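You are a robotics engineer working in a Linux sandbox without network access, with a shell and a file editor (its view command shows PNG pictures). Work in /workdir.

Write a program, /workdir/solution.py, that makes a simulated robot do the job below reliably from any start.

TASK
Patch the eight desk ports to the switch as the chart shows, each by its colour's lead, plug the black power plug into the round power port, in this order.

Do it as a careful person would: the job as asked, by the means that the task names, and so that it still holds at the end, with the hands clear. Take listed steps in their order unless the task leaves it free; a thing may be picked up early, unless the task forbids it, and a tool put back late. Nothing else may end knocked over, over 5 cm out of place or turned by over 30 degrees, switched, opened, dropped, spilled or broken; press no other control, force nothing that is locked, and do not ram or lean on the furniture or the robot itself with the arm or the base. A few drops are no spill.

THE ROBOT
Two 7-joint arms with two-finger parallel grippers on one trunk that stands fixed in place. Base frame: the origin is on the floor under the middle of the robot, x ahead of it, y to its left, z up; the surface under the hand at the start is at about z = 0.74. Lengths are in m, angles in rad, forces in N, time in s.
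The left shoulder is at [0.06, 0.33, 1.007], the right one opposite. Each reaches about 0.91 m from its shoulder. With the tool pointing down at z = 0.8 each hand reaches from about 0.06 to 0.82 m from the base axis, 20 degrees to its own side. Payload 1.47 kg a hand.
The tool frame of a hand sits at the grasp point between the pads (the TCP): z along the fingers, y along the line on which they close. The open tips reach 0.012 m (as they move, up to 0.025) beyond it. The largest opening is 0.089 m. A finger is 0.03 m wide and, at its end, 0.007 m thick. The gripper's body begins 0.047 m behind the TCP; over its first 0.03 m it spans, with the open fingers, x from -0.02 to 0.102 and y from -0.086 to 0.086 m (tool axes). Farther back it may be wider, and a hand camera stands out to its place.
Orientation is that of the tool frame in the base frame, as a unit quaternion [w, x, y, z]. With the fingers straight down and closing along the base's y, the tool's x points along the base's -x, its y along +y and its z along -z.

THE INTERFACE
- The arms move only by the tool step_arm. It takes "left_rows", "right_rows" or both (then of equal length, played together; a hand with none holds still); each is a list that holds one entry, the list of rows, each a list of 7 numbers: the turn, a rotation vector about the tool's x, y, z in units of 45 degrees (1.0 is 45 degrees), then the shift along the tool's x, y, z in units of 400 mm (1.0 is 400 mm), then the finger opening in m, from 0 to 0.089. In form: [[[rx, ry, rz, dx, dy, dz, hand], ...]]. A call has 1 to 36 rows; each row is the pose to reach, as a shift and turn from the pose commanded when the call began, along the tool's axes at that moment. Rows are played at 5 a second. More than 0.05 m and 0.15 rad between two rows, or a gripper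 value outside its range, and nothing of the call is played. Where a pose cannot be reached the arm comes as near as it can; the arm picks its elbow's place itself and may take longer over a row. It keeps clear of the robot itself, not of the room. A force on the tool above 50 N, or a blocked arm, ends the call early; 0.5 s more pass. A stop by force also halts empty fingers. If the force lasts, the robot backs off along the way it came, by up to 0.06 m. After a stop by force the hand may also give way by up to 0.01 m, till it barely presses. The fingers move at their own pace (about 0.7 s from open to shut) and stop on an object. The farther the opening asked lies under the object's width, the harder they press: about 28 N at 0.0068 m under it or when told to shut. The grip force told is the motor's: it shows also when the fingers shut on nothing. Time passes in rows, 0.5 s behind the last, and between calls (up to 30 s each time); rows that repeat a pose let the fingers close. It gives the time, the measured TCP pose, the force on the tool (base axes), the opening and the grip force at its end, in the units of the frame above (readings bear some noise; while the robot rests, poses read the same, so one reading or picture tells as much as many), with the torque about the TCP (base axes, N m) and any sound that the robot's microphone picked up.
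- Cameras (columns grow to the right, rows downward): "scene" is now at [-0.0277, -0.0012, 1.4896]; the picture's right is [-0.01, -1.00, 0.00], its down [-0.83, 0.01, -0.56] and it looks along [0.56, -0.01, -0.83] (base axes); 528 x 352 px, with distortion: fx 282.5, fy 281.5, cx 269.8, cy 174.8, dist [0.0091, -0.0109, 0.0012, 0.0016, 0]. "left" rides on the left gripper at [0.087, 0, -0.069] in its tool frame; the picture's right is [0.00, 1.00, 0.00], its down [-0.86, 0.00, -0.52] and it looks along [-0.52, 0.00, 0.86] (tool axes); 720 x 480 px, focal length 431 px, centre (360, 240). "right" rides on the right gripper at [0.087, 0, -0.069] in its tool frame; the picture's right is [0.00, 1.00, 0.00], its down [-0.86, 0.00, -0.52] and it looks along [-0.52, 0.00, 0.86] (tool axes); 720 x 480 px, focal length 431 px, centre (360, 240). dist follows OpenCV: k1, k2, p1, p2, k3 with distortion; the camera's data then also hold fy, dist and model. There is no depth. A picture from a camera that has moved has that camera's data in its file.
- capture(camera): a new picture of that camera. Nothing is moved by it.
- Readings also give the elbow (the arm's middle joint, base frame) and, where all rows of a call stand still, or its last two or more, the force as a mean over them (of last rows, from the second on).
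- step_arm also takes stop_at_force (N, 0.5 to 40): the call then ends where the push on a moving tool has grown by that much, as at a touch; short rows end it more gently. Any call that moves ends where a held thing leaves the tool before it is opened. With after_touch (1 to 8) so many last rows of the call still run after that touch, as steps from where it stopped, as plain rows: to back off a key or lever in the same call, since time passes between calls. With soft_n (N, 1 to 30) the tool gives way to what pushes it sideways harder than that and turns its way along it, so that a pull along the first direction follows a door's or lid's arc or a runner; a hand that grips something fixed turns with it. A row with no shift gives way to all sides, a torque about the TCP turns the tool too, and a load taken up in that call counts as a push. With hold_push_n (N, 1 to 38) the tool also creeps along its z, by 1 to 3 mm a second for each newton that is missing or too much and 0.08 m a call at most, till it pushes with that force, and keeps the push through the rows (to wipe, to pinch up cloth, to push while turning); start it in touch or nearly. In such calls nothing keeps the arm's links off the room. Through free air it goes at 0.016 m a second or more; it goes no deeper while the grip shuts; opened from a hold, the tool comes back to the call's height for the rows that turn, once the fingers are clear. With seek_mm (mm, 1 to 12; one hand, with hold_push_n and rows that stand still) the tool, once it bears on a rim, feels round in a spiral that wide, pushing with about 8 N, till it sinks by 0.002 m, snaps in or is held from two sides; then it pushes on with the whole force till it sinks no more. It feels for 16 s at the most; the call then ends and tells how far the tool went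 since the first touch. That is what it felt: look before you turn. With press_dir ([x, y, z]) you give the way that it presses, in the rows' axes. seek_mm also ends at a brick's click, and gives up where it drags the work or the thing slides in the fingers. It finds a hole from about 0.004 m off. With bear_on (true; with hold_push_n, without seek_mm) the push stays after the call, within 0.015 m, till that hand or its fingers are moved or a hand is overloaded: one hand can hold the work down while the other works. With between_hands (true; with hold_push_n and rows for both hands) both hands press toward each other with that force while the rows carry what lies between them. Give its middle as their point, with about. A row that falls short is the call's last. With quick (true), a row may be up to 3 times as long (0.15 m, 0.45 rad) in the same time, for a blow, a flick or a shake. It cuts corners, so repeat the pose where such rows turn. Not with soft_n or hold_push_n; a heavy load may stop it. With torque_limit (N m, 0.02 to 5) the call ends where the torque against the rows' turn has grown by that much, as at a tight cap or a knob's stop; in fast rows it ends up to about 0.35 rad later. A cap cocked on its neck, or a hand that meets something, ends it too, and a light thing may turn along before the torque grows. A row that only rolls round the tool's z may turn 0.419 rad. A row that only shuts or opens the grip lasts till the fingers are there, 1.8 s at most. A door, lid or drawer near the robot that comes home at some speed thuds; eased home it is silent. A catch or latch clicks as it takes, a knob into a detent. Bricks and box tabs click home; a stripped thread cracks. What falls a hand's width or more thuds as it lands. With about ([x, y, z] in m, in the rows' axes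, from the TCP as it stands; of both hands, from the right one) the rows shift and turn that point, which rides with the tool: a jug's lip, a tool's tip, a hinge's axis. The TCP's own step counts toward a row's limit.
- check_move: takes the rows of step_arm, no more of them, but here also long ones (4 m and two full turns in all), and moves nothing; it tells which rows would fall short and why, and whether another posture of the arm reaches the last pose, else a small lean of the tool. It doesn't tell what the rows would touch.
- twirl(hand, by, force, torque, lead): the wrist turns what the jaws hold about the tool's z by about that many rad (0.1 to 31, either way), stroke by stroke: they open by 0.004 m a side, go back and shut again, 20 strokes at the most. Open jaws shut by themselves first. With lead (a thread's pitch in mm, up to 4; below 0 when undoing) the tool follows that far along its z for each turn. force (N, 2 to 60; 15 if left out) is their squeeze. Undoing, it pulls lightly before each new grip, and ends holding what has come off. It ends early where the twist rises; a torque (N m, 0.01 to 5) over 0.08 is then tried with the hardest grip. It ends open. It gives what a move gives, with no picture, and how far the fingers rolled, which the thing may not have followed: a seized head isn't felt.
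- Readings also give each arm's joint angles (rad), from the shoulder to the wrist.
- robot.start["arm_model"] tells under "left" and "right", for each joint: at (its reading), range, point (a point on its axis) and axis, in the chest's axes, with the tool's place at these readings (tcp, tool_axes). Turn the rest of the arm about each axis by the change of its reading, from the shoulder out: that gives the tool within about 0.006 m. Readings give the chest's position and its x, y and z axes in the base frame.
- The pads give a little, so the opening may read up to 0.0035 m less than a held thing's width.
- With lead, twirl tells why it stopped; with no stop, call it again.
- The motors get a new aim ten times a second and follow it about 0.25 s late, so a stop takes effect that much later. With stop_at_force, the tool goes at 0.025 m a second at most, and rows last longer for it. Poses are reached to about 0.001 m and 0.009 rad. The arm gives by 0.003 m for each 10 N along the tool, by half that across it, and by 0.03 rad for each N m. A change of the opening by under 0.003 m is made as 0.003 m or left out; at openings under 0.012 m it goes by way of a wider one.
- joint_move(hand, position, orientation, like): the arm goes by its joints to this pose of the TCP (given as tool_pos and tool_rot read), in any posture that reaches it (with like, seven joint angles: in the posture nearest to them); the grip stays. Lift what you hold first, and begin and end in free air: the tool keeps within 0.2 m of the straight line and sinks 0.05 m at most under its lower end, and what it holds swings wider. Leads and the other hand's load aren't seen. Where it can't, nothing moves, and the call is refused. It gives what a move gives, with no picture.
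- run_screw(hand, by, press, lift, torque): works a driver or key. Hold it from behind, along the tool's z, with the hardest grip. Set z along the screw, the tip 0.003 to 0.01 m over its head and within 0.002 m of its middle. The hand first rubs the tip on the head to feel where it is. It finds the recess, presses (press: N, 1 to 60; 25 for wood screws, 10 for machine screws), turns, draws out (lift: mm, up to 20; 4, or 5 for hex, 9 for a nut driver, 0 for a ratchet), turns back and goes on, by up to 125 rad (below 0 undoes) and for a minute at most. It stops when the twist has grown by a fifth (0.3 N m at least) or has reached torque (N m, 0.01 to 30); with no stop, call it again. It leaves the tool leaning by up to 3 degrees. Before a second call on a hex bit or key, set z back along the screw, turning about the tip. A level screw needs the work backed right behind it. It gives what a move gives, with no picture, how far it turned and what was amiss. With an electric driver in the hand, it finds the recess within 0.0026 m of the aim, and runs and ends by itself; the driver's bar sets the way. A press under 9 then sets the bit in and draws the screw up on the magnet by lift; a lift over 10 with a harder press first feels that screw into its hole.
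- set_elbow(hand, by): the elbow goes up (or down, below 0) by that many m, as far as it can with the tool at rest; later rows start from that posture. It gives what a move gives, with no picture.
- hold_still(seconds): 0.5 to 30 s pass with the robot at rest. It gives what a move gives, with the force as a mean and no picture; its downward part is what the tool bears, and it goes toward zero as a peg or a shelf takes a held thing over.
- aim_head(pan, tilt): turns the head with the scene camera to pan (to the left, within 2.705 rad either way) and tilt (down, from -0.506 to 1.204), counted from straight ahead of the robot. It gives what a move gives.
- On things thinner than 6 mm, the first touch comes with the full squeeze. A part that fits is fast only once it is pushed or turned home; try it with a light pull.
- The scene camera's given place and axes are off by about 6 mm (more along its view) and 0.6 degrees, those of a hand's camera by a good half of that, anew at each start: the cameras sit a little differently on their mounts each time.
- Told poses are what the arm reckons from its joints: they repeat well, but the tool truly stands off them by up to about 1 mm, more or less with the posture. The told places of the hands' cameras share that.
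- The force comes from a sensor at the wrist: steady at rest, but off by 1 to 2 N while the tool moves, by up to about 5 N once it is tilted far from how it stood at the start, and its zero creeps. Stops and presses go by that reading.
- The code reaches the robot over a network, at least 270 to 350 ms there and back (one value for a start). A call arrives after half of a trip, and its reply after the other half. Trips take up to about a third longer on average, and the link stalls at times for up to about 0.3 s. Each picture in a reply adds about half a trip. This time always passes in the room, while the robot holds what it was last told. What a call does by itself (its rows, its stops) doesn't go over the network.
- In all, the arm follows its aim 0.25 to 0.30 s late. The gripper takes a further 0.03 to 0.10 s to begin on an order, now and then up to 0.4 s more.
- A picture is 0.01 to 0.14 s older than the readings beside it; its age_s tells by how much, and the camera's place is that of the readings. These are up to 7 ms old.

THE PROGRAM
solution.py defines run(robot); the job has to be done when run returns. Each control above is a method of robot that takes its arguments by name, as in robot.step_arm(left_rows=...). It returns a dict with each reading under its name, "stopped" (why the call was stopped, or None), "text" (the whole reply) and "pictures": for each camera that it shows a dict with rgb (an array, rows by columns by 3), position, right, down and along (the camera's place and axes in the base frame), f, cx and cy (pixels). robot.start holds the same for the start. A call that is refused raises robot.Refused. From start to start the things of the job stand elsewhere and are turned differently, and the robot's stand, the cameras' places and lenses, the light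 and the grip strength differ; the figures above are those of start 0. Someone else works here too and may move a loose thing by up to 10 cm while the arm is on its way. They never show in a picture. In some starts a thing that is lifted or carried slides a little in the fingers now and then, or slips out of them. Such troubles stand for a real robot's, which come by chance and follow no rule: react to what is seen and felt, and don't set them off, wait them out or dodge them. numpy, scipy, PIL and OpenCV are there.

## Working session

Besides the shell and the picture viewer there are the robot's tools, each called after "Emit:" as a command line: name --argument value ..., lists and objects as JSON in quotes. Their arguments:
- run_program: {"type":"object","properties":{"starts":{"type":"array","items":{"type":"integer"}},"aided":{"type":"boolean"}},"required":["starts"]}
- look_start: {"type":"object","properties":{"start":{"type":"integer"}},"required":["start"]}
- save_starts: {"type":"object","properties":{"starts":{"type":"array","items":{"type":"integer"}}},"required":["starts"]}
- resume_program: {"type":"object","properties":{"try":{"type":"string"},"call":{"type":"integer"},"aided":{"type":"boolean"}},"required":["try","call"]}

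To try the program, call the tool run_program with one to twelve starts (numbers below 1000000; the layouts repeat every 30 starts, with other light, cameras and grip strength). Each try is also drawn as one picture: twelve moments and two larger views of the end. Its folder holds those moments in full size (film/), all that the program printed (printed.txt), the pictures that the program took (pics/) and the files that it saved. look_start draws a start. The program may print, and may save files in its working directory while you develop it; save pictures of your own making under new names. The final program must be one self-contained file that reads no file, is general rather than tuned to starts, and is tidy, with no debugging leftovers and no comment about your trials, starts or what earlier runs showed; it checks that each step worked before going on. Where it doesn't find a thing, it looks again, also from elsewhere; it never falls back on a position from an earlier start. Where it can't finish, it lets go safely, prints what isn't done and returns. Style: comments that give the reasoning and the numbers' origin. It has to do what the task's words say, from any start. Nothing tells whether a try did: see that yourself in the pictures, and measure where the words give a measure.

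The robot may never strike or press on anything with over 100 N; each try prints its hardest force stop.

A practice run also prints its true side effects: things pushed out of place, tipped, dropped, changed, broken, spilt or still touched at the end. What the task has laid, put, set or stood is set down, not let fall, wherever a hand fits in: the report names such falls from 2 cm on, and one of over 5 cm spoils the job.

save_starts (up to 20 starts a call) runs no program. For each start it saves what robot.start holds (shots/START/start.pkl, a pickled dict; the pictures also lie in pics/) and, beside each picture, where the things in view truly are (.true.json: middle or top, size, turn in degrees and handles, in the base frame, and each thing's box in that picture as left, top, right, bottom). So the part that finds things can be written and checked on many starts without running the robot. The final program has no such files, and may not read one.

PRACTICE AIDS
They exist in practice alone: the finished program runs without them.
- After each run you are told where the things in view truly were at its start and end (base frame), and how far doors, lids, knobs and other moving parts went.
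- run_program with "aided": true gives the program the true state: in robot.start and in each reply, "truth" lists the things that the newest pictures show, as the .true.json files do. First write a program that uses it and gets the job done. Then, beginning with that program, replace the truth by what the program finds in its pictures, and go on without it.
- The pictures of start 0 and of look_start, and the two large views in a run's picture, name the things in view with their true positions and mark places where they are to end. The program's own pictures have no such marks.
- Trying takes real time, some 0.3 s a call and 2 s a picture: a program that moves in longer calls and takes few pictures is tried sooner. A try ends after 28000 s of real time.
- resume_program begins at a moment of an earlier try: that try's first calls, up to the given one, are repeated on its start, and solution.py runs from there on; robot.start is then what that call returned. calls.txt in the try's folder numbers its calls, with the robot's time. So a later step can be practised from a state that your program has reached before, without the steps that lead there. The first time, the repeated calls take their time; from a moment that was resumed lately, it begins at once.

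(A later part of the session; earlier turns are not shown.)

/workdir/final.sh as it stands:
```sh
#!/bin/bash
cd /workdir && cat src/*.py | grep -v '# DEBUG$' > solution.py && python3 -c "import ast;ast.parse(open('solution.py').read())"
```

```bash
cd /workdir && ./final.sh && wc solution.py && cat solution.py | sed -n 1,420p
```

```text
 1719 11790 93922 solution.py
"""Patch the eight desk ports to the switch as the chart shows, then plug in the switch's power.

1. Survey. The head camera finds the rack (the switch with the desk panel behind it) roughly. Each hand camera
   then sights the ports from several sides, which gives the rack's place as that arm reckons it and the camera's
   mounting error. The chart and the colours of the desk ports are read.
2. Plug by plug: find it in a picture flattened onto the desk, choose a grip, look again from right above it,
   take it, check its width and how it sits in the fingers, feel for the port and push until the latch snaps.
   A plug that can't be gripped fit for its port is first moved to a free spot, by its body or by its cable.
3. Look at all ports, redo what is empty, and only then plug in the power.

Units are m, rad, N and s. The rack frame has its origin on the desk under the middle of the switch's eight ports,
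x into the ports, y to the left and z up. A plug's frame has its x toward the plug's nose. The sizes of the robot
are those of its description, the sizes of the equipment are measured; where things are is always looked up.
"""
import collections
import contextlib
import functools
import itertools
from dataclasses import dataclass, replace

import cv2
import numpy as np
from scipy import ndimage
from scipy.optimize import least_squares, linear_sum_assignment
from scipy.spatial.transform import Rotation

# ---------------------------------------------------------------------------------------------------- Geometry

TABLE = 0.74  # height of the desk top, from the robot's description
UP = np.array([0.0, 0.0, 1.0])


def rot(axis, angle):
    return Rotation.from_euler(axis, angle).as_matrix()


def unit(angle):
    """The level unit vector (or vectors) with this heading."""
    return np.stack([np.cos(angle), np.sin(angle), np.zeros_like(angle)], -1)


def wrap(angle):
    return (angle + np.pi) % (2 * np.pi) - np.pi


def grid(xs, ys, zs):
    """All combinations of the three lists (or single values), one to a row."""
    return np.array(list(itertools.product(np.atleast_1d(xs), np.atleast_1d(ys), np.atleast_1d(zs))))


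class Frame:
    """An origin and three axes (the columns of a matrix), given in an outer frame."""

    def __init__(self, origin, axes):
        self.origin, self.axes = np.array(origin, float), np.array(axes, float)

    @classmethod
    def level(cls, x, y, z, yaw):
        return cls([x, y, z], rot("z", yaw))

    @property
    def yaw(self):
        return np.arctan2(self.axes[1, 0], self.axes[0, 0])

    def out(self, points):
        return np.asarray(points) @ self.axes.T + self.origin

    def into(self, points):
        return (np.asarray(points) - self.origin) @ self.axes

    def __mul__(self, other):
        return Frame(self.out(other.origin), self.axes @ other.axes)

    def inverse(self):
        return Frame(-self.origin @ self.axes, self.axes.T)


def nudge(six):
    """The small correction made of a shift and a rotation vector."""
    return Frame(six[:3], Rotation.from_rotvec(six[3:]).as_matrix())


# ---------------------------------------------------------------------------------------- The equipment's sizes

# The rack, in its own frame. Ports count from the left.
PITCH = 0.030
PORT_Y = (3.5 - np.arange(8)) * PITCH
SWITCH_Z, PANEL_X, PANEL_Z, POWER_Y = 0.032, 0.105, 0.085, -0.145
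RACK_LEFT, RACK_RIGHT = 0.140, -0.170
SWITCH_TOP, PANEL_TOP, PANEL_DEPTH = 0.055, 0.120, 0.045
SWITCH_PORTS, PANEL_PORTS = grid(0, PORT_Y, SWITCH_Z), grid(PANEL_X, PORT_Y, PANEL_Z)
POWER_PORT = np.array([0.0, POWER_Y, SWITCH_Z])
HOLE = np.array([0.0065, 0.0045])  # half the width and height of a port's opening

# The desk round the rack: its edges, and boxes (low and high corner) for the hands to keep out of.
FRONT_EDGE, LEFT_EDGE = -0.20, 0.455
SOLIDS = np.array([[[0.0, RACK_RIGHT, 0], [PANEL_X, RACK_LEFT, SWITCH_TOP]],  # switch
                   [[PANEL_X, RACK_RIGHT, 0], [PANEL_X + PANEL_DEPTH, RACK_LEFT, PANEL_TOP]],  # panel
                   [[PANEL_X + PANEL_DEPTH, -0.04, 0], [0.45, 0.015, 0.04]],  # the panel's cable duct
                   [[0.30, -0.41, 0], [0.45, -0.31, 0.04]]])  # power supply


def on_chart(ys, zs):
    """Points on the chart's board, which leans back by 30 degrees from its lower edge at a height of 0.094."""
    points = grid(0.0, ys, zs)
    points[:, 0] = (points[:, 2] - 0.094) * 0.58
    return points


# The chart's lower row has one square for each switch port, in the colour of the lead that ends there.
CHART_PITCH = 0.0424
CHART_Y = (3.5 - np.arange(8)) * CHART_PITCH - 0.02
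CHART_SQUARES = on_chart(CHART_Y, 0.153)
CHART_STEPS = np.array([[[max(0.0, on_chart(0, z)[0, 0]) - 0.005, -0.215, 0], [0.2, 0.215, z + 0.09]]
                        for z in (0.02, 0.11, 0.19, 0.27)])  # a staircase of boxes round the leaning board


def rack_distance(point):
    return np.linalg.norm((point - np.clip(point, SOLIDS[0, 0], SOLIDS[1, 1]))[:2])


@dataclass(frozen=True)
class Shape:
    """A plug: its cross-section, and where its boot, body and nose end, counted from the middle of the body."""
    width: float
    height: float
    nose_width: float
    rear: float = -0.013
    front: float = 0.010
    tip: float = 0.023
    boot: float = -0.023

    def fits(self, width):
        """Does this jaw opening mean that the plug is held fit for its port? A flat plug reads 2 mm less on its
        side and more over its corners; the power plug's round pin goes in at any roll."""
        widest = self.width if self.width > self.height else np.hypot(self.width, self.height)
        return self.width - 0.00075 < width < widest + 0.0008


PATCH_PLUG = Shape(0.014, 0.012, 0.012)
POWER_PLUG = Shape(0.012, 0.012, 0.0055, tip=0.0195, boot=-0.021)
PLUG_AXIS = 0.006  # height of a lying plug's axis


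def shape_of(colour):
    return POWER_PLUG if colour == "black" else PATCH_PLUG


# ---------------------------------------------------------------------------------------------------- Pictures

# A hand camera in its tool frame, from the robot's description.
MOUNT = Frame([0.0866, 0.0, -0.0686], np.array([[0, 1, 0], [-0.85592, 0, -0.51711], [-0.51711, 0, 0.85592]]).T)


def tip_reach(opening):
    """How far the finger tips stand beyond the TCP: they swing from 0.025 when shut to 0.012 when open."""
    return 0.025 - 0.013 * (opening / 0.089) ** 2


def sample(image, pixels):
    """The image's values at (column, row) places; 0 outside it. OpenCV limits a map's sides, hence the folding."""
    flat = np.clip(pixels.reshape(-1, 2), -10, 1e4).astype(np.float32)
    count = len(flat)
    flat = np.vstack([flat, np.zeros((-count % 1024, 2), np.float32)]).reshape(-1, 1024, 2)
    values = cv2.remap(image, flat, None, cv2.INTER_LINEAR, borderMode=cv2.BORDER_CONSTANT)
    return values.reshape(-1, *image.shape[2:])[:count].reshape(*pixels.shape[:-1], *image.shape[2:])


class View:
    """A picture with its camera's pose, corrected by the mounting error. `free` is 0 where the fingers show."""

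    def __init__(self, picture, error=np.zeros(6), opening=None):
        self.rgb = picture["rgb"].astype(np.float32)
        axes = np.array([picture["right"], picture["down"], picture["along"]]).T
        self.told = Frame(picture["position"], Rotation.from_matrix(axes).as_matrix())
        self.pose = self.told * nudge(error)
        self.focal = np.array([picture["f"], picture.get("fy", picture["f"])])
        self.centre = np.array([picture["cx"], picture["cy"]]) - 0.5  # OpenCV counts from a pixel's middle
        self.dist = picture.get("dist")
        self.log = np.log(self.rgb.mean(axis=2) + 8)  # ratios don't depend on the light; 8 levels damp the grain
        self.free = np.ones(self.log.shape, np.float32)
        if opening is not None:
            self.mask_fingers(opening)

    def mask_fingers(self, opening):
        """Blank the fingers' outline, grown by 3 mm and 7 pixels for the camera's mounting error."""
        for side in (-1, 1):
            inner = opening / 2 - 0.003
            corners = grid([-0.018, 0.018], side * np.array([inner, inner + 0.013]),
                           [-0.04, tip_reach(opening) + 0.003])
            knuckle = grid([-0.018, 0.018], side * (inner + 0.035), -0.035)
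            points = MOUNT.into(np.vstack([corners, knuckle]))
            hull = cv2.convexHull((points[:, :2] / points[:, 2:] * self.focal + self.centre).astype(np.int32))
            cv2.fillConvexPoly(self.free, hull, 0)
        self.free = cv2.erode(self.free, np.ones((15, 15), np.uint8))

    def project(self, points, pose=None):
        p = (pose or self.pose).into(points)
        xy = p[..., :2] / np.maximum(p[..., 2:], 1e-3)
        if self.dist is not None:  # the radial terms do for the head camera's rough job
            r2 = np.minimum((xy ** 2).sum(-1, keepdims=True), 2.0)
            xy = xy * (1 + self.dist[0] * r2 + self.dist[1] * r2 ** 2)
        return xy * self.focal + self.centre


# ------------------------------------------------------------------------------- Finding the rack and the chart

def match_model(view, points, light, shifts, yaws, blur):
    """Try a pattern of dark (0) and light (1) points at all these places; give the best correlation and its frame.
    Patterns with little contrast (under a tenth) or with more than a fifth hidden are marked down."""
    image = cv2.GaussianBlur(view.log, (0, 0), blur)
    best = (-1.0, None)
    for yaw in yaws:
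        pixels = view.project(shifts[:, None] + points @ rot("z", yaw).T)
        seen, value = sample(view.free, pixels) > 0.99, sample(image, pixels)
        count = np.maximum(seen.sum(1, keepdims=True), 1)
        a = (value - (value * seen).sum(1, keepdims=True) / count) * seen
        b = (light - (light * seen).sum(1, keepdims=True) / count) * seen
        score = (a * b).sum(1) / np.sqrt(((a * a).sum(1) + 0.01 * count[:, 0]) * (b * b).sum(1) + 1e-9)
        score *= np.minimum(1, seen.mean(1) / 0.8)
        k = score.argmax()
        if score[k] > best[0]:
            best = (score[k], Frame.level(*shifts[k], yaw))
    return best


def rough_rack(view):
    """The dark switch between the desk and the light panel, sought all over the part of the desk within reach."""
    ys = np.linspace(RACK_RIGHT + 0.012, RACK_LEFT - 0.012, 12)
    dark = np.vstack([grid([0.012, 0.05, 0.088], ys, SWITCH_TOP), grid(0, ys, 0.012)])
    ends = [RACK_RIGHT - 0.03, RACK_LEFT + 0.03]
    light = np.vstack([grid([-0.015, -0.035], ys, 0), grid(PANEL_X + 0.015, ys, PANEL_TOP), grid(PANEL_X, ys, 0.066),
                       grid(np.linspace(0.0, 0.1, 5), ends, SWITCH_TOP)])
    level = np.r_[np.zeros(len(dark)), np.ones(len(light))]
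    shifts = grid(np.arange(0.35, 0.80, 0.008), np.arange(-0.45, 0.45, 0.008), TABLE)
    return match_model(view, np.vstack([dark, light]), level, shifts, np.arange(-0.3, 0.31, 0.06), 1.2)


def fine_rack(view, near):
    """The dark holes in their light frames, sought more than a pitch round the guess and then to a millimetre.
    Dark points beyond both ends of the row keep the match from slipping by a port."""
    dark, light = [], []
    in_hole, on_frame, in_gap = np.outer([0.003, 0.009, PITCH / 2], [-1, 1])
    for y in PORT_Y:
        dark += [grid(0, y + in_hole, SWITCH_Z), grid(0, y + in_gap, SWITCH_Z), grid(0, y, SWITCH_Z - 0.014),
                 grid(PANEL_X, y + in_hole, PANEL_Z)]
        light += [grid(0, y + on_frame, SWITCH_Z), grid(0, y, SWITCH_Z + np.array([-0.007, 0.007])),
                  grid(PANEL_X, y, PANEL_Z - 0.02)]
    beyond = np.r_[PORT_Y[0] + np.array([0.021, 0.03, 0.039]), PORT_Y[7] - np.array([0.021, 0.03, 0.05])]
    dark, light = np.vstack([*dark, grid(0, beyond, SWITCH_Z)]), np.vstack(light)
    level = np.r_[np.zeros(len(dark)), np.ones(len(light))]
    for span, rise, step, turn in ((0.036, 0.012, 0.003, 0.025), (0.004, 0.004, 0.001, 0.006)):
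        around = np.arange(-span, span + 1e-6, step)
        shifts = near.origin + grid(around, around, np.arange(-rise, rise + 1e-6, step))
        yaws = near.yaw + turn * np.arange(-3, 4)
        score, near = match_model(view, np.vstack([dark, light]), level, shifts, yaws, 1.2)
    return score, near


def find_chart(view, rack):
    """The chart's dark band with the switch's squares, on its white board; it stands behind the rack, to the left."""
    gaps = np.r_[CHART_Y[0] + np.array([0.06, 0.04]), CHART_Y[0] + (0.5 - np.arange(9)) * CHART_PITCH]
    dark = on_chart(gaps, [0.112, 0.147, 0.160])
    light = np.vstack([on_chart(gaps, [0.099, 0.177]), on_chart([-0.207, 0.205], [0.12, 0.14, 0.16]), CHART_SQUARES])
    level = np.r_[np.zeros(len(dark)), np.ones(len(light) - 8), np.full(8, 0.6)]
    near = rack * Frame.level(0.24, 0.23, 0, 0)
    for span, step, turn in ((0.12, 0.004, 0.02), (0.006, 0.001, 0.005)):
        around = np.arange(-span, span + 1e-6, step)
        score, near = match_model(view, np.vstack([dark, light]), level, near.origin + grid(around, around, 0),
                                  near.yaw + turn * np.arange(-3, 4), 1.0)
    return score, near


def sight_port(view, rack, port, search):
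    """Where an empty port's hole is seen on the rack's face, within `search` of its place; None if it isn't."""
    step = 0.00025  # about half a pixel at working distance
    ray = rack.into(view.pose.origin) - port
    if -ray[0] < 0.3 * np.linalg.norm(ray):  # too glancing a view
        return None
    margin = round(search / step)
    ys, zs = (np.arange(-n, n + 1) * step for n in np.round((HOLE + 0.002) / step) + margin)
    pixels = view.project(rack.out(port + np.stack(np.broadcast_arrays(0, ys, zs[:, None]), -1)))
    model = (np.abs(ys[margin:-margin]) > HOLE[0]) | (np.abs(zs[margin:-margin, None]) > HOLE[1])
    model = cv2.GaussianBlur(model.astype(np.float32), (0, 0), 1.5)
    score = cv2.matchTemplate(sample(np.sqrt(view.rgb.max(2)), pixels), model, cv2.TM_CCOEFF_NORMED)
    row, col = np.unravel_index(score.argmax(), score.shape)
    if score[row, col] < 0.8 or not (0 < row < 2 * margin and 0 < col < 2 * margin):
        return None
    if sample(view.free, pixels[row:row + model.shape[0], col:col + model.shape[1]]).min() < 0.99:
        return None
    peak = [(a - c) / (a - 2 * b + c) / 2 for a, b, c in (score[row, col - 1:col + 2], score[row - 1:row + 2, col])]
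    return port + np.array([0, col - margin + peak[0], row - margin + peak[1]]) * step


# How far a hand camera may sit off its told place (most along its view) and axes, from the robot's description.
MOUNT_PLAY = np.array([0.003, 0.003, 0.006, 0.007, 0.007, 0.007])


def calibrate(views, rack):
    """Fit the rack's frame and the camera's mounting error to the holes seen in views from different sides.

    A port forgives some 2 mm, less than the mounting error. Views are taken in one by one, so that each is searched
    with a good guess: within 12 mm, less than half a pitch. Each may be shifted by the arm's own error of about
    0.5 mm, and a hole is sighted to about 0.3 pixels. Gives None if the result doesn't fit the first view.
    """
    error = np.zeros(6)
    for count, search in [(k + 1, 0.012) for k in range(len(views))] + [(len(views), 0.003)]:
        sightings = []
        for view in views[:count]:
            view.pose = view.told * nudge(error)
            seen = [(port, sight_port(view, rack, port, search)) for port in np.vstack([SWITCH_PORTS, PANEL_PORTS])]
            seen = np.array([pair for pair in seen if pair[1] is not None])
            if len(seen) < 2:
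                return None
            sightings.append((view, seen[:, 0], view.project(rack.out(seen[:, 1]))))

        def misses(x):
            place, mount, offsets = Frame.level(*x[:4]), nudge(x[4:10]), x[10:].reshape(-1, 3)
            pixels = [view.project(place.out(ports) + offset, view.told * mount) - found
                      for (view, ports, found), offset in zip(sightings, offsets)]
            return np.r_[np.vstack(pixels).ravel() / 0.3, (x[2] - TABLE) / 0.0005, x[4:10] / MOUNT_PLAY,
                         x[10:] / 0.0005]

        guess = np.r_[rack.origin, rack.yaw, error, np.zeros(3 * count)]
        fit = least_squares(misses, guess, loss="soft_l1", f_scale=2, x_scale=0.001)
        rack, error = Frame.level(*fit.x[:4]), fit.x[4:10]
    for view in views:
        view.pose = view.told * nudge(error)
    score, again = fine_rack(views[0], rack)
    return (rack, error) if score > 0.7 and np.linalg.norm(again.origin - rack.origin) < 0.01 else None


# ----------------------------------------------------------------------------------------------------- Colours

# Hue (degrees) and saturation of the leads, measured with the desk balanced to grey.
TINTS = {"red": (2, 0.73), "orange": (25, 0.81), "yellow": (46, 0.82), "green": (131, 0.60),
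         "blue": (224, 0.71), "purple": (275, 0.51), "pink": (330, 0.42)}
COLOURS = [*TINTS, "white"]
LABEL = {name: k + 1 for k, name in enumerate([*COLOURS, "black"])}


def tint_labels(balanced):
    """Label each pixel with the nearest tint, if that is within the gap between the closest hues (22 degrees)
    and the pixel has over half its saturation: blur halves it at a thing's true edge."""
    hue, saturation, value = cv2.split(cv2.cvtColor(balanced.astype(np.float32), cv2.COLOR_RGB2HSV))
    hues, full = np.array(list(TINTS.values())).T
    apart = np.abs((np.arange(361)[:, None] - hues + 180) % 360 - 180)
    nearest = apart.argmin(1)[hue.astype(int)]
    tinted = (saturation > 0.55 * full[nearest]) & (saturation * value > 0.2) & (apart.min(1)[hue.astype(int)] < 22)
    return np.where(tinted, nearest + 1, 0).astype(np.uint8)


def name_swatches(colours):
    """Share the eight names out among eight colours; also give the worst mismatch on the colour wheel."""
    hue, saturation, _ = cv2.cvtColor(colours.astype(np.float32)[None], cv2.COLOR_RGB2HSV)[0].T
    seen = saturation * np.exp(1j * np.radians(hue))
    known = np.array([s * np.exp(1j * np.radians(h)) for h, s in TINTS.values()] + [0])
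    cost = np.abs(seen[:, None] - known)
    rows, cols = linear_sum_assignment(cost)
    return [COLOURS[k] for k in cols], cost[rows, cols].max()


def read_swatches(sights, centres, spread):
    """Name the colours round these points. The room is mostly grey, so a picture's median is its colour cast."""
    colours = []
    for centre in centres:
        found = []
        for view, frame in sights:
            pixels = view.project(frame.out(centre + spread))
            found += list(sample(view.rgb, pixels)[sample(view.free, pixels) > 0.99] / np.median(view.rgb, axis=(0, 1)))
        if not found:
            return None, 1.0
        colours.append(np.median(found, axis=0))
    return name_swatches(np.array(colours))


# ------------------------------------------------------------------------------------------ Plugs and cables

TRAIL_STEP = 0.004  # a cable is traced in steps of its own thickness
HANDICAP = 0.15  # lost from a plug's score when only one flank is clear, as when it lies against its twin

# Where along a plug the middle of the 30 mm wide fingers goes. The rear grip holds most of the body and stays
# behind its front, so it can push the plug home; the front grip only serves to move it.
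GRIP_REAR, GRIP_FRONT = -0.011, 0.007

# Ways to pinch a cable, from roomy to tight: opening, offset from the cable, clearance round each finger.
PINCHES = [(0.026, 0.0, 0.003), (0.016, 0.0, 0.003), (0.012, 0.002, 0.001), (0.012, -0.002, 0.001)]

# A held plug swivels about the middle of the pads' contact. The edges are those across it that the hand camera
# sees from behind or ahead of it; the first two bound the coloured body. All from the middle of its axis.
PIVOT = np.array([-0.0045, 0, 0.001])
EDGES_FROM_BEHIND = np.array([[-0.0125, 0, -0.0055], [0.0095, 0, 0.0055], [0.023, 0, 0.004]])
EDGES_FROM_AHEAD = np.array([[-0.0125, 0, 0.0055], [0.0105, 0, 0.004], [0.0235, 0, 0.0035], [0.0235, 0, -0.004]])


def slip_in_hand(view, plug, colour):
    """How a held patch plug has slid and swivelled from the frame `plug`, seen through the gap between the fingers.

    Gives the slip (None if no plug shows) and how much better it fits than any slip that a port would forgive,
    that is 3 mm along, 1 mm up and 0.1 rad. Among like fits the smaller slip wins.
    """
    slips = grid(np.arange(-0.012, 0.0081, 0.00025), np.arange(-0.003, 0.0031, 0.001), np.arange(-0.7, 0.71, 0.025))
    turns = Rotation.from_euler("y", -slips[:, 2:]).as_matrix()
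    origins = PIVOT - turns @ PIVOT + np.insert(slips[:, :2], 1, 0, axis=1)
    edges = EDGES_FROM_AHEAD if plug.into(view.pose.origin)[0] > 0 else EDGES_FROM_BEHIND
    rows = view.project(plug.out(edges @ turns.transpose(0, 2, 1) + origins[:, None]))[..., 1]
    columns = view.project(plug.out(grid(0, np.linspace(-0.0055, 0.0055, 23), 0)))[:, 0]
    strip = cv2.GaussianBlur(view.rgb, (0, 0), 0.9)[:, np.round(columns).astype(int)]
    # The plug's edges run across the whole strip, while a cable in the background crosses only a part of it.
    step = np.percentile(np.linalg.norm(np.gradient(np.log(strip + 8), axis=0), axis=2), 40, axis=1)
    score = np.interp(rows, np.arange(len(strip)), step / (step + 0.03)).mean(1) - np.abs(slips) @ [15, 25, 0.1]
    if colour in TINTS:  # the rows filled with the plug's colour should be just those of its body
        hue, saturation, _ = cv2.split(cv2.cvtColor(strip, cv2.COLOR_RGB2HSV))
        own = (np.abs((hue - TINTS[colour][0] + 180) % 360 - 180) < 25) & (saturation > 0.4 * TINTS[colour][1])
        total = np.cumsum(np.clip((own.mean(1) - 0.7) / 0.2, 0, 1))
        body = np.sort(rows[:, :2])
        inside, around = (np.ptp(np.interp(body + [-margin, margin], np.arange(len(strip)) + 0.5, total), axis=1)
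                          for margin in (0, 25))
        score += inside / (around + np.ptp(body, axis=1) - inside) - 1
    best, square = score.argmax(), (np.abs(slips) < [0.0031, 0.0011, 0.11]).all(1)
```

```bash
cd /workdir && sed -n 420,860p solution.py
```

```text
    best, square = score.argmax(), (np.abs(slips) < [0.0031, 0.0011, 0.11]).all(1)
    return Frame(origins[best], turns[best]) if score[best] > 0.45 else None, score[best] - score[square].max()


@dataclass
class Sighting:
    """A lying plug: its frame (under the middle of its body, in the rack frame) and how well it matched."""
    place: Frame
    score: float


class Plan:
    """A hand camera's picture redrawn as a map of the desk, or of the switch's top, with a colour label per cell.

    There is no depth, so the picture is cast onto the level of a lying plug's axis; `cells` allows for the
    parallax of points above or below that.
    """
    CELL = 0.001
    CORNER = np.array([-0.24, -0.66])  # the map spans what the arms reach round the rack
    SIZE = (540, 1280)

    def __init__(self, view, rack, solids, floor=0.0):
        self.floor, self.level = floor, floor + PLUG_AXIS
        self.eye = rack.into(view.pose.origin)
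        rays = view.pose.into(rack.out(self.points(np.array([[0.0, 0], [0, 100], [100, 0]]), self.level)))
        lens = np.array([[view.focal[0], 0, view.centre[0]], [0, view.focal[1], view.centre[1]], [0, 0, 1]])
        homography = lens @ np.array([(rays[2] - rays[0]) / 100, (rays[1] - rays[0]) / 100, rays[0]]).T

        def flatten(image):
            flags = cv2.INTER_LINEAR | cv2.WARP_INVERSE_MAP
            return cv2.warpPerspective(image, homography, self.SIZE[::-1], flags=flags)

        # Beyond 0.55 m a cable is only three pixels wide. What the rack and the chart cover isn't seen either.
        rows, cols = np.indices(self.SIZE)
        depth = homography[2, 0] * cols + homography[2, 1] * rows + homography[2, 2]
        seen = ((flatten(view.free) > 0.99) & (depth > 0) & (depth < 0.55)).astype(np.uint8)
        seen[:round((FRONT_EDGE - self.CORNER[0]) / self.CELL)] = 0
        desk = seen.copy()
        if floor:
            top = np.zeros_like(seen)
            self.fill(top, self.outline(SOLIDS[0, 0] + floor * UP, SOLIDS[0, 1]), 1)
            seen &= top
        for low, high in solids:
            for image in [desk, seen] if high[2] > floor else [desk]:
                self.fill(image, self.outline(low - 0.003, high + 0.003), 0)
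        self.seen = seen > 0

        # The grey desk gives the white balance. White and black are told by their contrast with the ground round
        # them, which follows the shadows; the limits lie about halfway between the desk and such a lead.
        rgb = flatten(cv2.GaussianBlur(view.rgb, (0, 0), 0.7))
        plain = rgb[::4, ::4][desk[::4, ::4] > 0] if desk[::4, ::4].any() else view.rgb.reshape(-1, 3)
        rgb = rgb / np.median(plain, axis=0)
        self.labels = tint_labels(rgb)
        value = rgb.mean(2)
        bare = (self.seen & (cv2.dilate(self.labels, np.ones((9, 9), np.uint8)) == 0)).astype(np.float32)
        ground = np.where(bare, value, cv2.blur(value * bare, (61, 61)) / np.maximum(cv2.blur(bare, (61, 61)), 1e-3))
        contrast = value / np.maximum(cv2.medianBlur(np.clip(ground * 100, 0, 255).astype(np.uint8), 51) / 100, 0.05)
        neutral = (self.labels == 0) & (np.ptp(rgb, axis=2) < 0.2)
        self.labels[neutral & (contrast > 1.27)] = LABEL["white"]
        self.labels[neutral & (contrast < 0.6) & (cols * self.CELL + self.CORNER[1] < LEFT_EDGE)] = LABEL["black"]
        self.labels[~self.seen] = 0
        self.sightings = {}

    def points(self, cells, z):
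        xy = np.asarray(cells)[..., ::-1] * self.CELL + self.CORNER
        return np.concatenate([xy, np.full_like(xy[..., :1], z)], -1)

    def cells(self, points):
        """The (column, row) at which points of the rack frame show."""
        drop = np.maximum(self.eye[2] - points[..., 2:], 0.02)
        xy = self.eye[:2] + (points[..., :2] - self.eye[:2]) * (self.eye[2] - self.level) / drop
        return ((xy - self.CORNER) / self.CELL)[..., ::-1]

    def outline(self, low, high, place=None):
        """The cells of a box's corners."""
        corners = grid(*np.array([low, high]).T)
        return self.cells(corners if place is None else place.out(corners))

    @staticmethod
    def fill(image, cells, value):
        cv2.fillConvexPoly(image, cv2.convexHull(np.round(cells * 16).astype(np.int32)), value, shift=4)

    def share(self, image, place, xs, ys, z):
        """The mean of an image over a rectangle in the frame `place`."""
        points = grid(np.arange(*xs, self.CELL), np.arange(*ys, self.CELL), z)
        return sample(np.asarray(image, np.float32), self.cells(place.out(points))).mean()

    def things(self, colour):
        """All that may be in the fingers' way. Shadows pass for black, so that only counts where black is sought."""
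        things = (self.labels > 0) & ((self.labels != LABEL["black"]) | (colour == "black"))
        return cv2.morphologyEx(things.astype(np.uint8), cv2.MORPH_OPEN, np.ones((2, 2), np.uint8))

    def templates(self, colour, place, corner, size):
        """Weights that score a plug seen from this camera: its colour on body, boot and cable adds up to 1, and
        counts against it at the metal nose and (the other two templates) on either flank."""
        def draw(x0, x1, y0, y1, z0, z1):
            mask = np.zeros((size, size), np.uint8)
            thin = np.array([self.CELL, self.CELL, 0]) / 2
            self.fill(mask, self.outline([x0, y0, z0] + thin, [x1, y1, z1] - thin, place) - corner, 1)
            return mask

        def mean(mask):
            return mask / np.float32(max(mask.sum(), 1))

        shape, wide = shape_of(colour), np.ones((7, 7), np.uint8)
        half, axis, nose_half = shape.width / 2, shape.height / 2, shape.nose_width / 2
        body = draw(shape.rear, shape.front, -half, half, 0, shape.height)
        boot = draw(shape.boot, shape.rear, -0.4 * half, 0.4 * half, axis - 0.001, axis + 0.001) & ~body
        cable = draw(shape.boot - 0.01, shape.boot, -0.2 * half, 0.2 * half, axis - 0.001, axis) & ~body
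        nose = draw(shape.front, shape.tip, -nose_half, nose_half, axis - nose_half / 1.5, axis + nose_half / 1.5)
        nose &= ~body
        beside = cv2.dilate(body | boot, wide) & ~(body | boot | nose | cv2.dilate(cable, wide))
        # Metal may pass for white or black; for those plugs the ground round the nose has to be clear instead.
        ahead = nose if colour in TINTS else cv2.dilate(nose, wide) & ~(nose | body | beside)
        left = draw(-0.04, 0.04, 0, 0.03, axis, axis)
        plug = 0.65 * mean(body) + 0.2 * mean(boot) + 0.15 * mean(cable) - 0.4 * mean(ahead)
        return plug, 0.7 * mean(beside & left), 0.7 * mean(beside & ~left)

    def match_plugs(self, colour):
        """Fit the templates at each patch of this colour that is twice as thick as a cable; keep the best two.
        A bare patch of the body's shape scores 0.65, so a plug has to score more."""
        own = self.labels == LABEL[colour]
        disc = cv2.getStructuringElement(cv2.MORPH_ELLIPSE, (8, 8))
        thick = cv2.morphologyEx(own.astype(np.uint8), cv2.MORPH_OPEN, disc)
        half, play = 42, 14  # in cells: a template's half size, and how far it may shift (half a body)
        padded = cv2.GaussianBlur(np.pad(own.astype(np.float32), half + play), (0, 0), 0.7)
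        found = []
        for _ in range(8):
            weight = cv2.blur(thick.astype(np.float32), (15, 15))
            row, col = np.unravel_index(weight.argmax(), weight.shape)
            if weight[row, col] < 0.25:
                break
            window = padded[row:row + 2 * (half + play) + 1, col:col + 2 * (half + play) + 1]
            middle, corner = self.points([col, row], self.floor), [col - half, row - half]

            def best(headings):
                fits = []
                for heading in headings:
                    models = self.templates(colour, Frame.level(*middle, heading), corner, 2 * half + 1)
                    plug, left, right = (cv2.matchTemplate(window, model, cv2.TM_CCORR) for model in models)
                    flanks = np.minimum((left + right) / 2, np.minimum(left, right) + HANDICAP)
                    _, score, _, at = cv2.minMaxLoc(plug - flanks)
                    fits.append((score, heading, np.array(at) - play))
                return max(fits, key=lambda fit: fit[0])

            score, heading, shift = best(best(np.arange(0, 2 * np.pi, 0.17))[1] + np.arange(-0.12, 0.13, 0.02))
            place = Frame.level(*self.points(np.array([col, row]) + shift, self.floor), heading)
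            cv2.circle(thick, (int(col), int(row)), 7, 0, -1)
            if score > 0.66:
                self.fill(thick, self.outline([-0.02, -0.008, 0], [0.024, 0.008, 0.012], place), 0)
                found.append(Sighting(place, score))
        found.sort(key=lambda plug: -plug.score)
        return [plug for k, plug in enumerate(found)
                if all(np.linalg.norm(plug.place.origin - other.place.origin) > 0.012 for other in found[:k])][:2]

    def plugs(self, colour):
        if colour not in self.sightings:
            self.sightings[colour] = self.match_plugs(colour)
        return self.sightings[colour]

    def shows(self, colour, place):
        """Is the plug's whole body in view? Only then is its place exact."""
        shape = shape_of(colour)
        return self.share(self.seen, place, (shape.rear - 0.002, shape.front + 0.003), (-0.005, 0.005), 0.006) > 0.93

    def twin_side(self, colour, plug):
        """The side of this plug on which the rest of its lead lies: 1 for left, -1 for right, 0 if unclear."""
        twins = [other.place for other in self.plugs(colour) if other is not plug]
        if twins:
            ahead = plug.place.axes[:, 0] + twins[0].axes[:, 0]
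            return np.sign(np.cross(ahead, twins[0].origin - plug.place.origin)[2])
        own = self.labels == LABEL[colour]
        left, right = (self.share(own, plug.place, (-0.08, 0.03), ys, 0.002) for ys in [(0.009, 0.06), (-0.06, -0.009)])
        return np.sign(left - right) if abs(left - right) > 0.01 else 0

    def finger_room(self, colour, place):
        """How the fingers can get at a plug: (along, aside, height of the tips, slide), or None if they can't."""
        shape, things = shape_of(colour), self.things(colour)
        others = things & (self.labels != LABEL[colour]) & (self.labels != LABEL["white"] if colour == "black" else 1)
        if self.share(others, place, (shape.boot, shape.front - 0.002), (-0.003, 0.003), 0.009) > 0.06:
            return None  # another lead lies across it and would be lifted along
        itself, half = np.zeros(self.SIZE, np.uint8), shape.width / 2 + 0.002
        self.fill(itself, self.outline([shape.rear - 0.002, -half, 0], [shape.tip, half, 0.013], place), 1)
        thick = cv2.morphologyEx(things, cv2.MORPH_OPEN, np.ones((9, 9), np.uint8)) & ~itself
        things &= ~itself
        necks = []
        for neighbour in [plug.place for name in LABEL for plug in self.plugs(name)]:
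            if np.linalg.norm(neighbour.origin - place.origin) > 0.008:
                self.fill(thick, self.outline([shape.rear, -0.005, 0.006], [shape.tip, 0.005, 0.01], neighbour), 1)
                necks += list(place.into(neighbour.out(grid(np.arange(-0.04, shape.rear, 0.005), 0, 0))))
        # Other plugs must not lie where the 7 mm finger tips come down. A cable may: the tips then stay above it.
        # Just behind a plug, though, a cable is off the desk, and would be pinched along if it lay within the jaws.
        sides = np.array([(-0.022, -0.009), (0.009, 0.022)])
        for along in (GRIP_REAR, GRIP_FRONT):
            pads = (along - 0.013, along + 0.014)
            if any(pads[0] < x < pads[1] and abs(y) < 0.0125 for x, y, _ in necks):
                continue
            crowd, aside = min((max(self.share(thick, place, pads, ys + aside, 0.008) for ys in sides) + 8 * abs(aside),
                                aside) for aside in (0.0, -0.0025, 0.0025))
            if crowd < 0.1:
                cable = max(self.share(things & ~thick, place, (along - 0.013, along + 0.021), ys + aside, 0.002)
                            for ys in sides)
                return along, aside, 0.0052 if cable > 0.02 else 0.0025, 0.0
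        # Against its neighbour: a finger tip can slide it toward a free side, by more than a finger's thickness.
        for way in (-1, 1):
            free_side = np.sort([way * 0.01, way * 0.038])
            if self.share(thick | ~self.seen, place, (shape.rear, shape.tip), free_side, 0.008) < 0.05:
                return -0.002, way * 0.002, shape.height + 0.003, way * 0.019
        return None

    def on_cable(self, colour, point, headings, span):
        """The best-covered straight 24 mm of cable within `span` to either side of a point, and its cover."""
        own = cv2.GaussianBlur((self.labels == LABEL[colour]).astype(np.float32), (0, 0), 1.0)
        headings, asides, _ = grid(headings, np.arange(-span, span + 1e-6, 0.001), 0).T
        places = [Frame.level(*point[:2], self.floor, heading) * Frame.level(0, aside, 0, 0)
                  for heading, aside in zip(headings, asides)]
        line = grid(np.arange(-0.012, 0.0121, 0.002), 0, 0.002)
        cover = sample(own, self.cells(np.array([place.out(line) for place in places]))).mean(1)
        best = (cover - 15 * np.maximum(0, np.abs(asides) - 0.008)).argmax()  # the nearer of two strands
        return places[best], cover[best]

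    def trail(self, colour, place):
        """Follow a cable from `place` along its x, for a lead's length (0.44 m) at most. It is stiff, so the
        straighter way wins, and it is followed straight on for 8 steps where others cross it."""
        own = cv2.GaussianBlur((self.labels == LABEL[colour]).astype(np.float32), (0, 0), 1.0)
        point, heading = place.origin * [1, 1, 0] + (self.floor + 0.002) * UP, place.yaw
        turns, feeler = np.linspace(-0.6, 0.6, 25), np.arange(0.002, 0.013, 0.002)[:, None]
        points, found = [], 0
        while len(points) < min(found + 8, 110):
            points.append(point)
            cover = sample(own, self.cells(point + unit(heading + turns)[:, None] * feeler)).mean(1)
            k = (cover - 0.25 * turns ** 2).argmax()
            if cover[k] > 0.25:
                heading, found = heading + turns[k], len(points)
            point = point + TRAIL_STEP * unit(heading)
        return np.array(points[:found]).reshape(-1, 3)

    def trails(self, colour):
        """All stretches of cable of this colour that are longer than a plug."""
        own = cv2.blur((self.labels == LABEL[colour]).astype(np.float32), (3, 3))
        seeds, trails = self.points(np.argwhere(own > 0.7)[:, ::-1], self.floor), []
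        for _ in range(12):
            if len(seeds):
                seed = seeds[len(seeds) // 2]
                place, _ = self.on_cable(colour, seed, np.arange(0, np.pi, 0.2), 0.008)
                ahead, behind = (self.trail(colour, place * Frame.level(0, 0, 0, turn)) for turn in (0, np.pi))
                trails.append(np.vstack([behind[:0:-1], ahead]))
                seeds = seeds[np.linalg.norm(seeds[:, None] - np.vstack([seed, trails[-1]]), axis=2).min(1) > 0.008]
        return [trail for trail in trails if len(trail) > 12]

    def lying_on(self, colour):
        """For each other lead, how many millimetres of this one it hides."""
        trails = self.trails(colour)
        if not trails:
            return {}
        cells = self.cells(np.vstack([np.linspace(trail[:-1], trail[1:], 4, endpoint=False).reshape(-1, 3)
                                      for trail in trails]))
        masks = {name: (self.labels == LABEL[name]).astype(np.float32) for name in COLOURS if name != colour}
        return {name: sample(cv2.morphologyEx(mask, cv2.MORPH_OPEN, np.ones((2, 2))), cells).sum()
                for name, mask in masks.items()}

    def pinches(self, colour, trail):
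        """Places where the cable can be pinched with no other lead under or between the fingers, each as (cost,
        frame, opening, offset). Roomy ones on a single strand near the trail's start cost least."""
        own = (self.labels == LABEL[colour]).astype(np.float32)
        blocked = (self.things(colour) | ~self.seen).astype(np.float32)
        ys = np.arange(-0.025, 0.0251, 0.001)
        patch = grid(np.arange(-0.016, 0.0161, 0.002), ys, 0.002).reshape(-1, len(ys), 3)
        for k in range(3, len(trail) - 3):
            place = Frame.level(*trail[k, :2], self.floor, np.arctan2(*(trail[k - 3] - trail[k + 3])[1::-1]))
            mine, busy = (sample(image, self.cells(place.out(patch))) for image in (own, blocked))
            fits = []
            for opening, aside, margin in PINCHES:
                beyond = np.abs(ys - aside) - opening / 2
                under = (beyond > -margin) & (beyond < 0.007 + margin)
                crowd = max(busy[:, under & (side * ys > 0)].mean() for side in (-1, 1))
                between = (beyond <= -margin) & (np.abs(ys) > 0.0045)
                second_strand = np.clip((mine[:, beyond < 0].mean(0).sum() - 5.5) / 2.5, 0, 1)  # one is 4 mm wide
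                if crowd < 0.15 and (busy * (1 - mine))[:, between].mean(0).sum() < 1.2:
                    cost = 15 * crowd + 2 * second_strand + 0.008 / opening + 0.0005 / margin - 0.5
                    fits.append((cost, opening, aside))
            if fits and mine[2:-2, np.abs(ys) < 0.0015].mean() > 0.6:
                cost, opening, aside = min(fits)
                yield cost + 8 * k * TRAIL_STEP, place, opening, aside


# ---------------------------------------------------------------------------------------------------- The arms

DOWN = np.diag([-1.0, 1.0, -1.0])  # the tool's axes with the fingers straight down
OPEN = 0.089
TRAVEL_Z = TABLE + 0.18  # the finger tips pass 35 mm over the panel
REST_JOINTS = [-0.75, -0.6, 0.0, 2.3, 0.0, 1.4, -2.7]  # elbow up and the arm untwisted


def stance(point, yaw=0.0, pitch=0.0, roll=0.0):
    """A pose: the TCP's place and the hand's turn from pointing down. Pitch swings the fingers forward. The yaw
    isn't wrapped, so that a move between two poses winds the wrist the intended way."""
    return np.array([*point, yaw, pitch, roll], float)


def tool_frame(pose):
    return Frame(pose[:3], rot("z", pose[3]) @ rot("y", -pose[4]) @ rot("x", pose[5]) @ DOWN)


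def pose_of(frame, near_yaw):
    yaw, lean, roll = Rotation.from_matrix(frame.axes @ DOWN).as_euler("ZYX")
    return stance(frame.origin, near_yaw + wrap(yaw - near_yaw), -lean, roll)


def shifted(pose, by):
    return pose + np.r_[by, 0, 0, 0]


def at_height(pose, z):
    return shifted(pose, (z - pose[2]) * UP)


@functools.lru_cache
def hand_points(opening):
    """Points on the outline of the fingers, the gripper's body, the camera and the wrist, in the tool frame."""
    xs = [-0.015, 0.0, 0.015]
    reach = [(0.02, 0.008), (0.0, 0.014), (-0.02, 0.028), (-0.035, 0.045)]  # the fingers thicken toward the body
    fingers = [grid(xs, np.outer([-1, 1], opening / 2 + np.array([0.002, out])).ravel(), z) for z, out in reach]
    body = grid([-0.02, 0.02], np.linspace(-0.078, 0.078, 9), [-0.047, -0.075])
    camera = grid(np.linspace(0.03, 0.11, 5), [-0.025, 0.025], [-0.047, -0.075])
    ring = unit(np.arange(0, 2 * np.pi, np.pi / 8))
    wrist = [radius * ring + z * UP for radius, z in [(0.042, -0.08), (0.055, -0.11), (0.065, -0.18), (0.065, -0.25)]]
    return np.vstack([*fingers, body, camera, *wrist])


class Arm:
    """One arm, moved by absolute poses. It has its own fit of the rack, which so takes in the arm's own errors."""

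    def __init__(self, robot, name):
        self.robot, self.name = robot, name
        self.side = 1 if name == "left" else -1
        self.shoulder = np.array([0.06, 0.33 * self.side, 1.007])
        self.reading = robot.start
        self.aim = pose_of(self.frame, 0.0)  # the pose last commanded; rows count from it
        self.opening = min(OPEN, self.width)
        self.error = np.zeros(6)  # the camera's mounting error
        self.rack = None
        self.solids = np.vstack([SOLIDS, CHART_STEPS + [0.18, 0.235, 0]])  # a wide berth till the chart is found
        self.parked = False
        self.heard = ""
        self.drift = 0.0  # how far to the left of the fit this arm has felt the ports to be

    @property
    def frame(self):
        w, x, y, z = self.reading[self.name + "_tool_rot"]
        return Frame(self.reading[self.name + "_tool_pos"], Rotation.from_quat([x, y, z, w]).as_matrix())

    @property
    def pose(self):
        return pose_of(self.frame, self.aim[3])

    @property
    def width(self):
        return self.reading[self.name + "_gripper_width"]

    @property
    def force(self):
        return np.array(self.reading[self.name + "_contact_force"])

    @property
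    def empty(self):
        """Have the fingers shut on nothing? Even a squeezed cable reads more than a millimetre."""
        return self.width < 0.001

    def at(self, point, yaw=0.0, pitch=0.0, roll=0.0):
        """A pose given in the rack frame."""
        return stance(self.rack.out(point), self.rack.yaw + yaw, pitch, roll)

    def azimuth(self, point):
        return np.arctan2(*(point[:2] - self.shoulder[:2])[::-1])

    def bearing(self, pose):
        """The distance from shoulder to wrist, and how far the hand is wound outward from the arm's plane.
        By the arm model the wrist lies 0.247 behind the TCP and 0.076 off the tool's axis."""
        arm = tool_frame(pose).into(self.shoulder) + [0, 0, 0.247]
        stretch = np.hypot(arm[2], np.hypot(arm[0], arm[1]) - 0.076)
        rough = pose[3] - self.azimuth(pose)
        return stretch, self.side * (rough + wrap(np.arctan2(arm[1], arm[0]) - rough))

    def reaches(self, pose):
        """A quick test for planning. Upper arm and forearm are 0.298 and 0.351 long, and the last joint has just
        under a full turn, to which a bent arm adds a little by swinging its elbow."""
        stretch, turn = self.bearing(pose)
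        swing = np.arccos(np.clip((0.351 ** 2 + stretch ** 2 - 0.298 ** 2) / (2 * 0.351 * stretch), -1, 1))
        return 0.15 < stretch < 0.635 and 0.1 - 0.6 * min(swing, 0.8) < turn < 6.05

    def strain(self, pose):
        """A cost for poses near the wrist's limit, wound far round or across the robot's middle."""
        turn = self.bearing(pose)[1]
        return 4 * max(0, 0.2 - turn) + 0.15 * max(0, turn - 3.3) + max(0, -self.side * pose[1])

    def clears(self, pose, opening, between_plugs=False):
        """Does the hand keep 4 mm from all solids, here and on its last 30 mm down? On their way to a port the
        fingers themselves may come as close to the seated plugs as the pitch makes them."""
        hand = hand_points(opening)
        rises = np.array([0, 0.012, 0.03])[:, None, None, None] * UP
        points = self.rack.into(tool_frame(pose).out(hand))[:, None] + rises
        inside = ((points > self.solids[:, 0] - 0.004) & (points < self.solids[:, 1] + 0.004)).all(-1).any(0)
        if between_plugs:
            inside[hand[:, 2] > -0.04, len(SOLIDS) + len(CHART_STEPS):] = False
        return not inside.any()

    def can_follow(self, *ways):
        """Ask the robot itself whether the arm gets through these poses from its present posture."""
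        poses = self.path(ways, 0.5, 1.0)
        answer = self.robot.check_move(**{self.name + "_rows": [self.rows(poses, self.opening)]})
        return "would fall short" not in answer["text"]

    def path(self, ways, step, turn=0.13):
        """Straight lines through the poses, cut into steps. A row may be 0.05 m and 0.15 rad at most."""
        poses, here = [], self.aim
        for way in ways:
            if way is not ways[-1] and np.abs(way - here).max() < 1e-4:
                continue
            steps = max(np.linalg.norm(way[:3] - here[:3]) / step, np.abs(way[3:] - here[3:]).sum() / turn)
            count = max(1, int(np.ceil(steps)))
            poses += [here + (way - here) * k / count for k in range(1, count + 1)]
            here = way
        return poses

    def rows(self, poses, opening):
        """The poses as step_arm takes them: from the commanded pose, in units of 45 degrees and 0.4 m."""
        base = tool_frame(self.aim).inverse()
        moves = [base * tool_frame(p) for p in poses]
        return [[*(Rotation.from_matrix(m.axes).as_rotvec() / (np.pi / 4)).tolist(), *(m.origin / 0.4).tolist(),
                 float(opening)] for m in moves]

    def play(self, poses, opening=None, **options):
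        """Go through the poses; False if the arm was stopped or fell short by more than its load explains."""
        self.opening = self.opening if opening is None else opening
        self.parked = False
        for first in range(0, len(poses), 36):
            part = poses[first:first + 36]
            self.reading = self.robot.step_arm(**{self.name + "_rows": [self.rows(part, self.opening)]}, **options)
            self.aim = part[-1]
            self.heard += str(self.reading.get("heard") or "")
```

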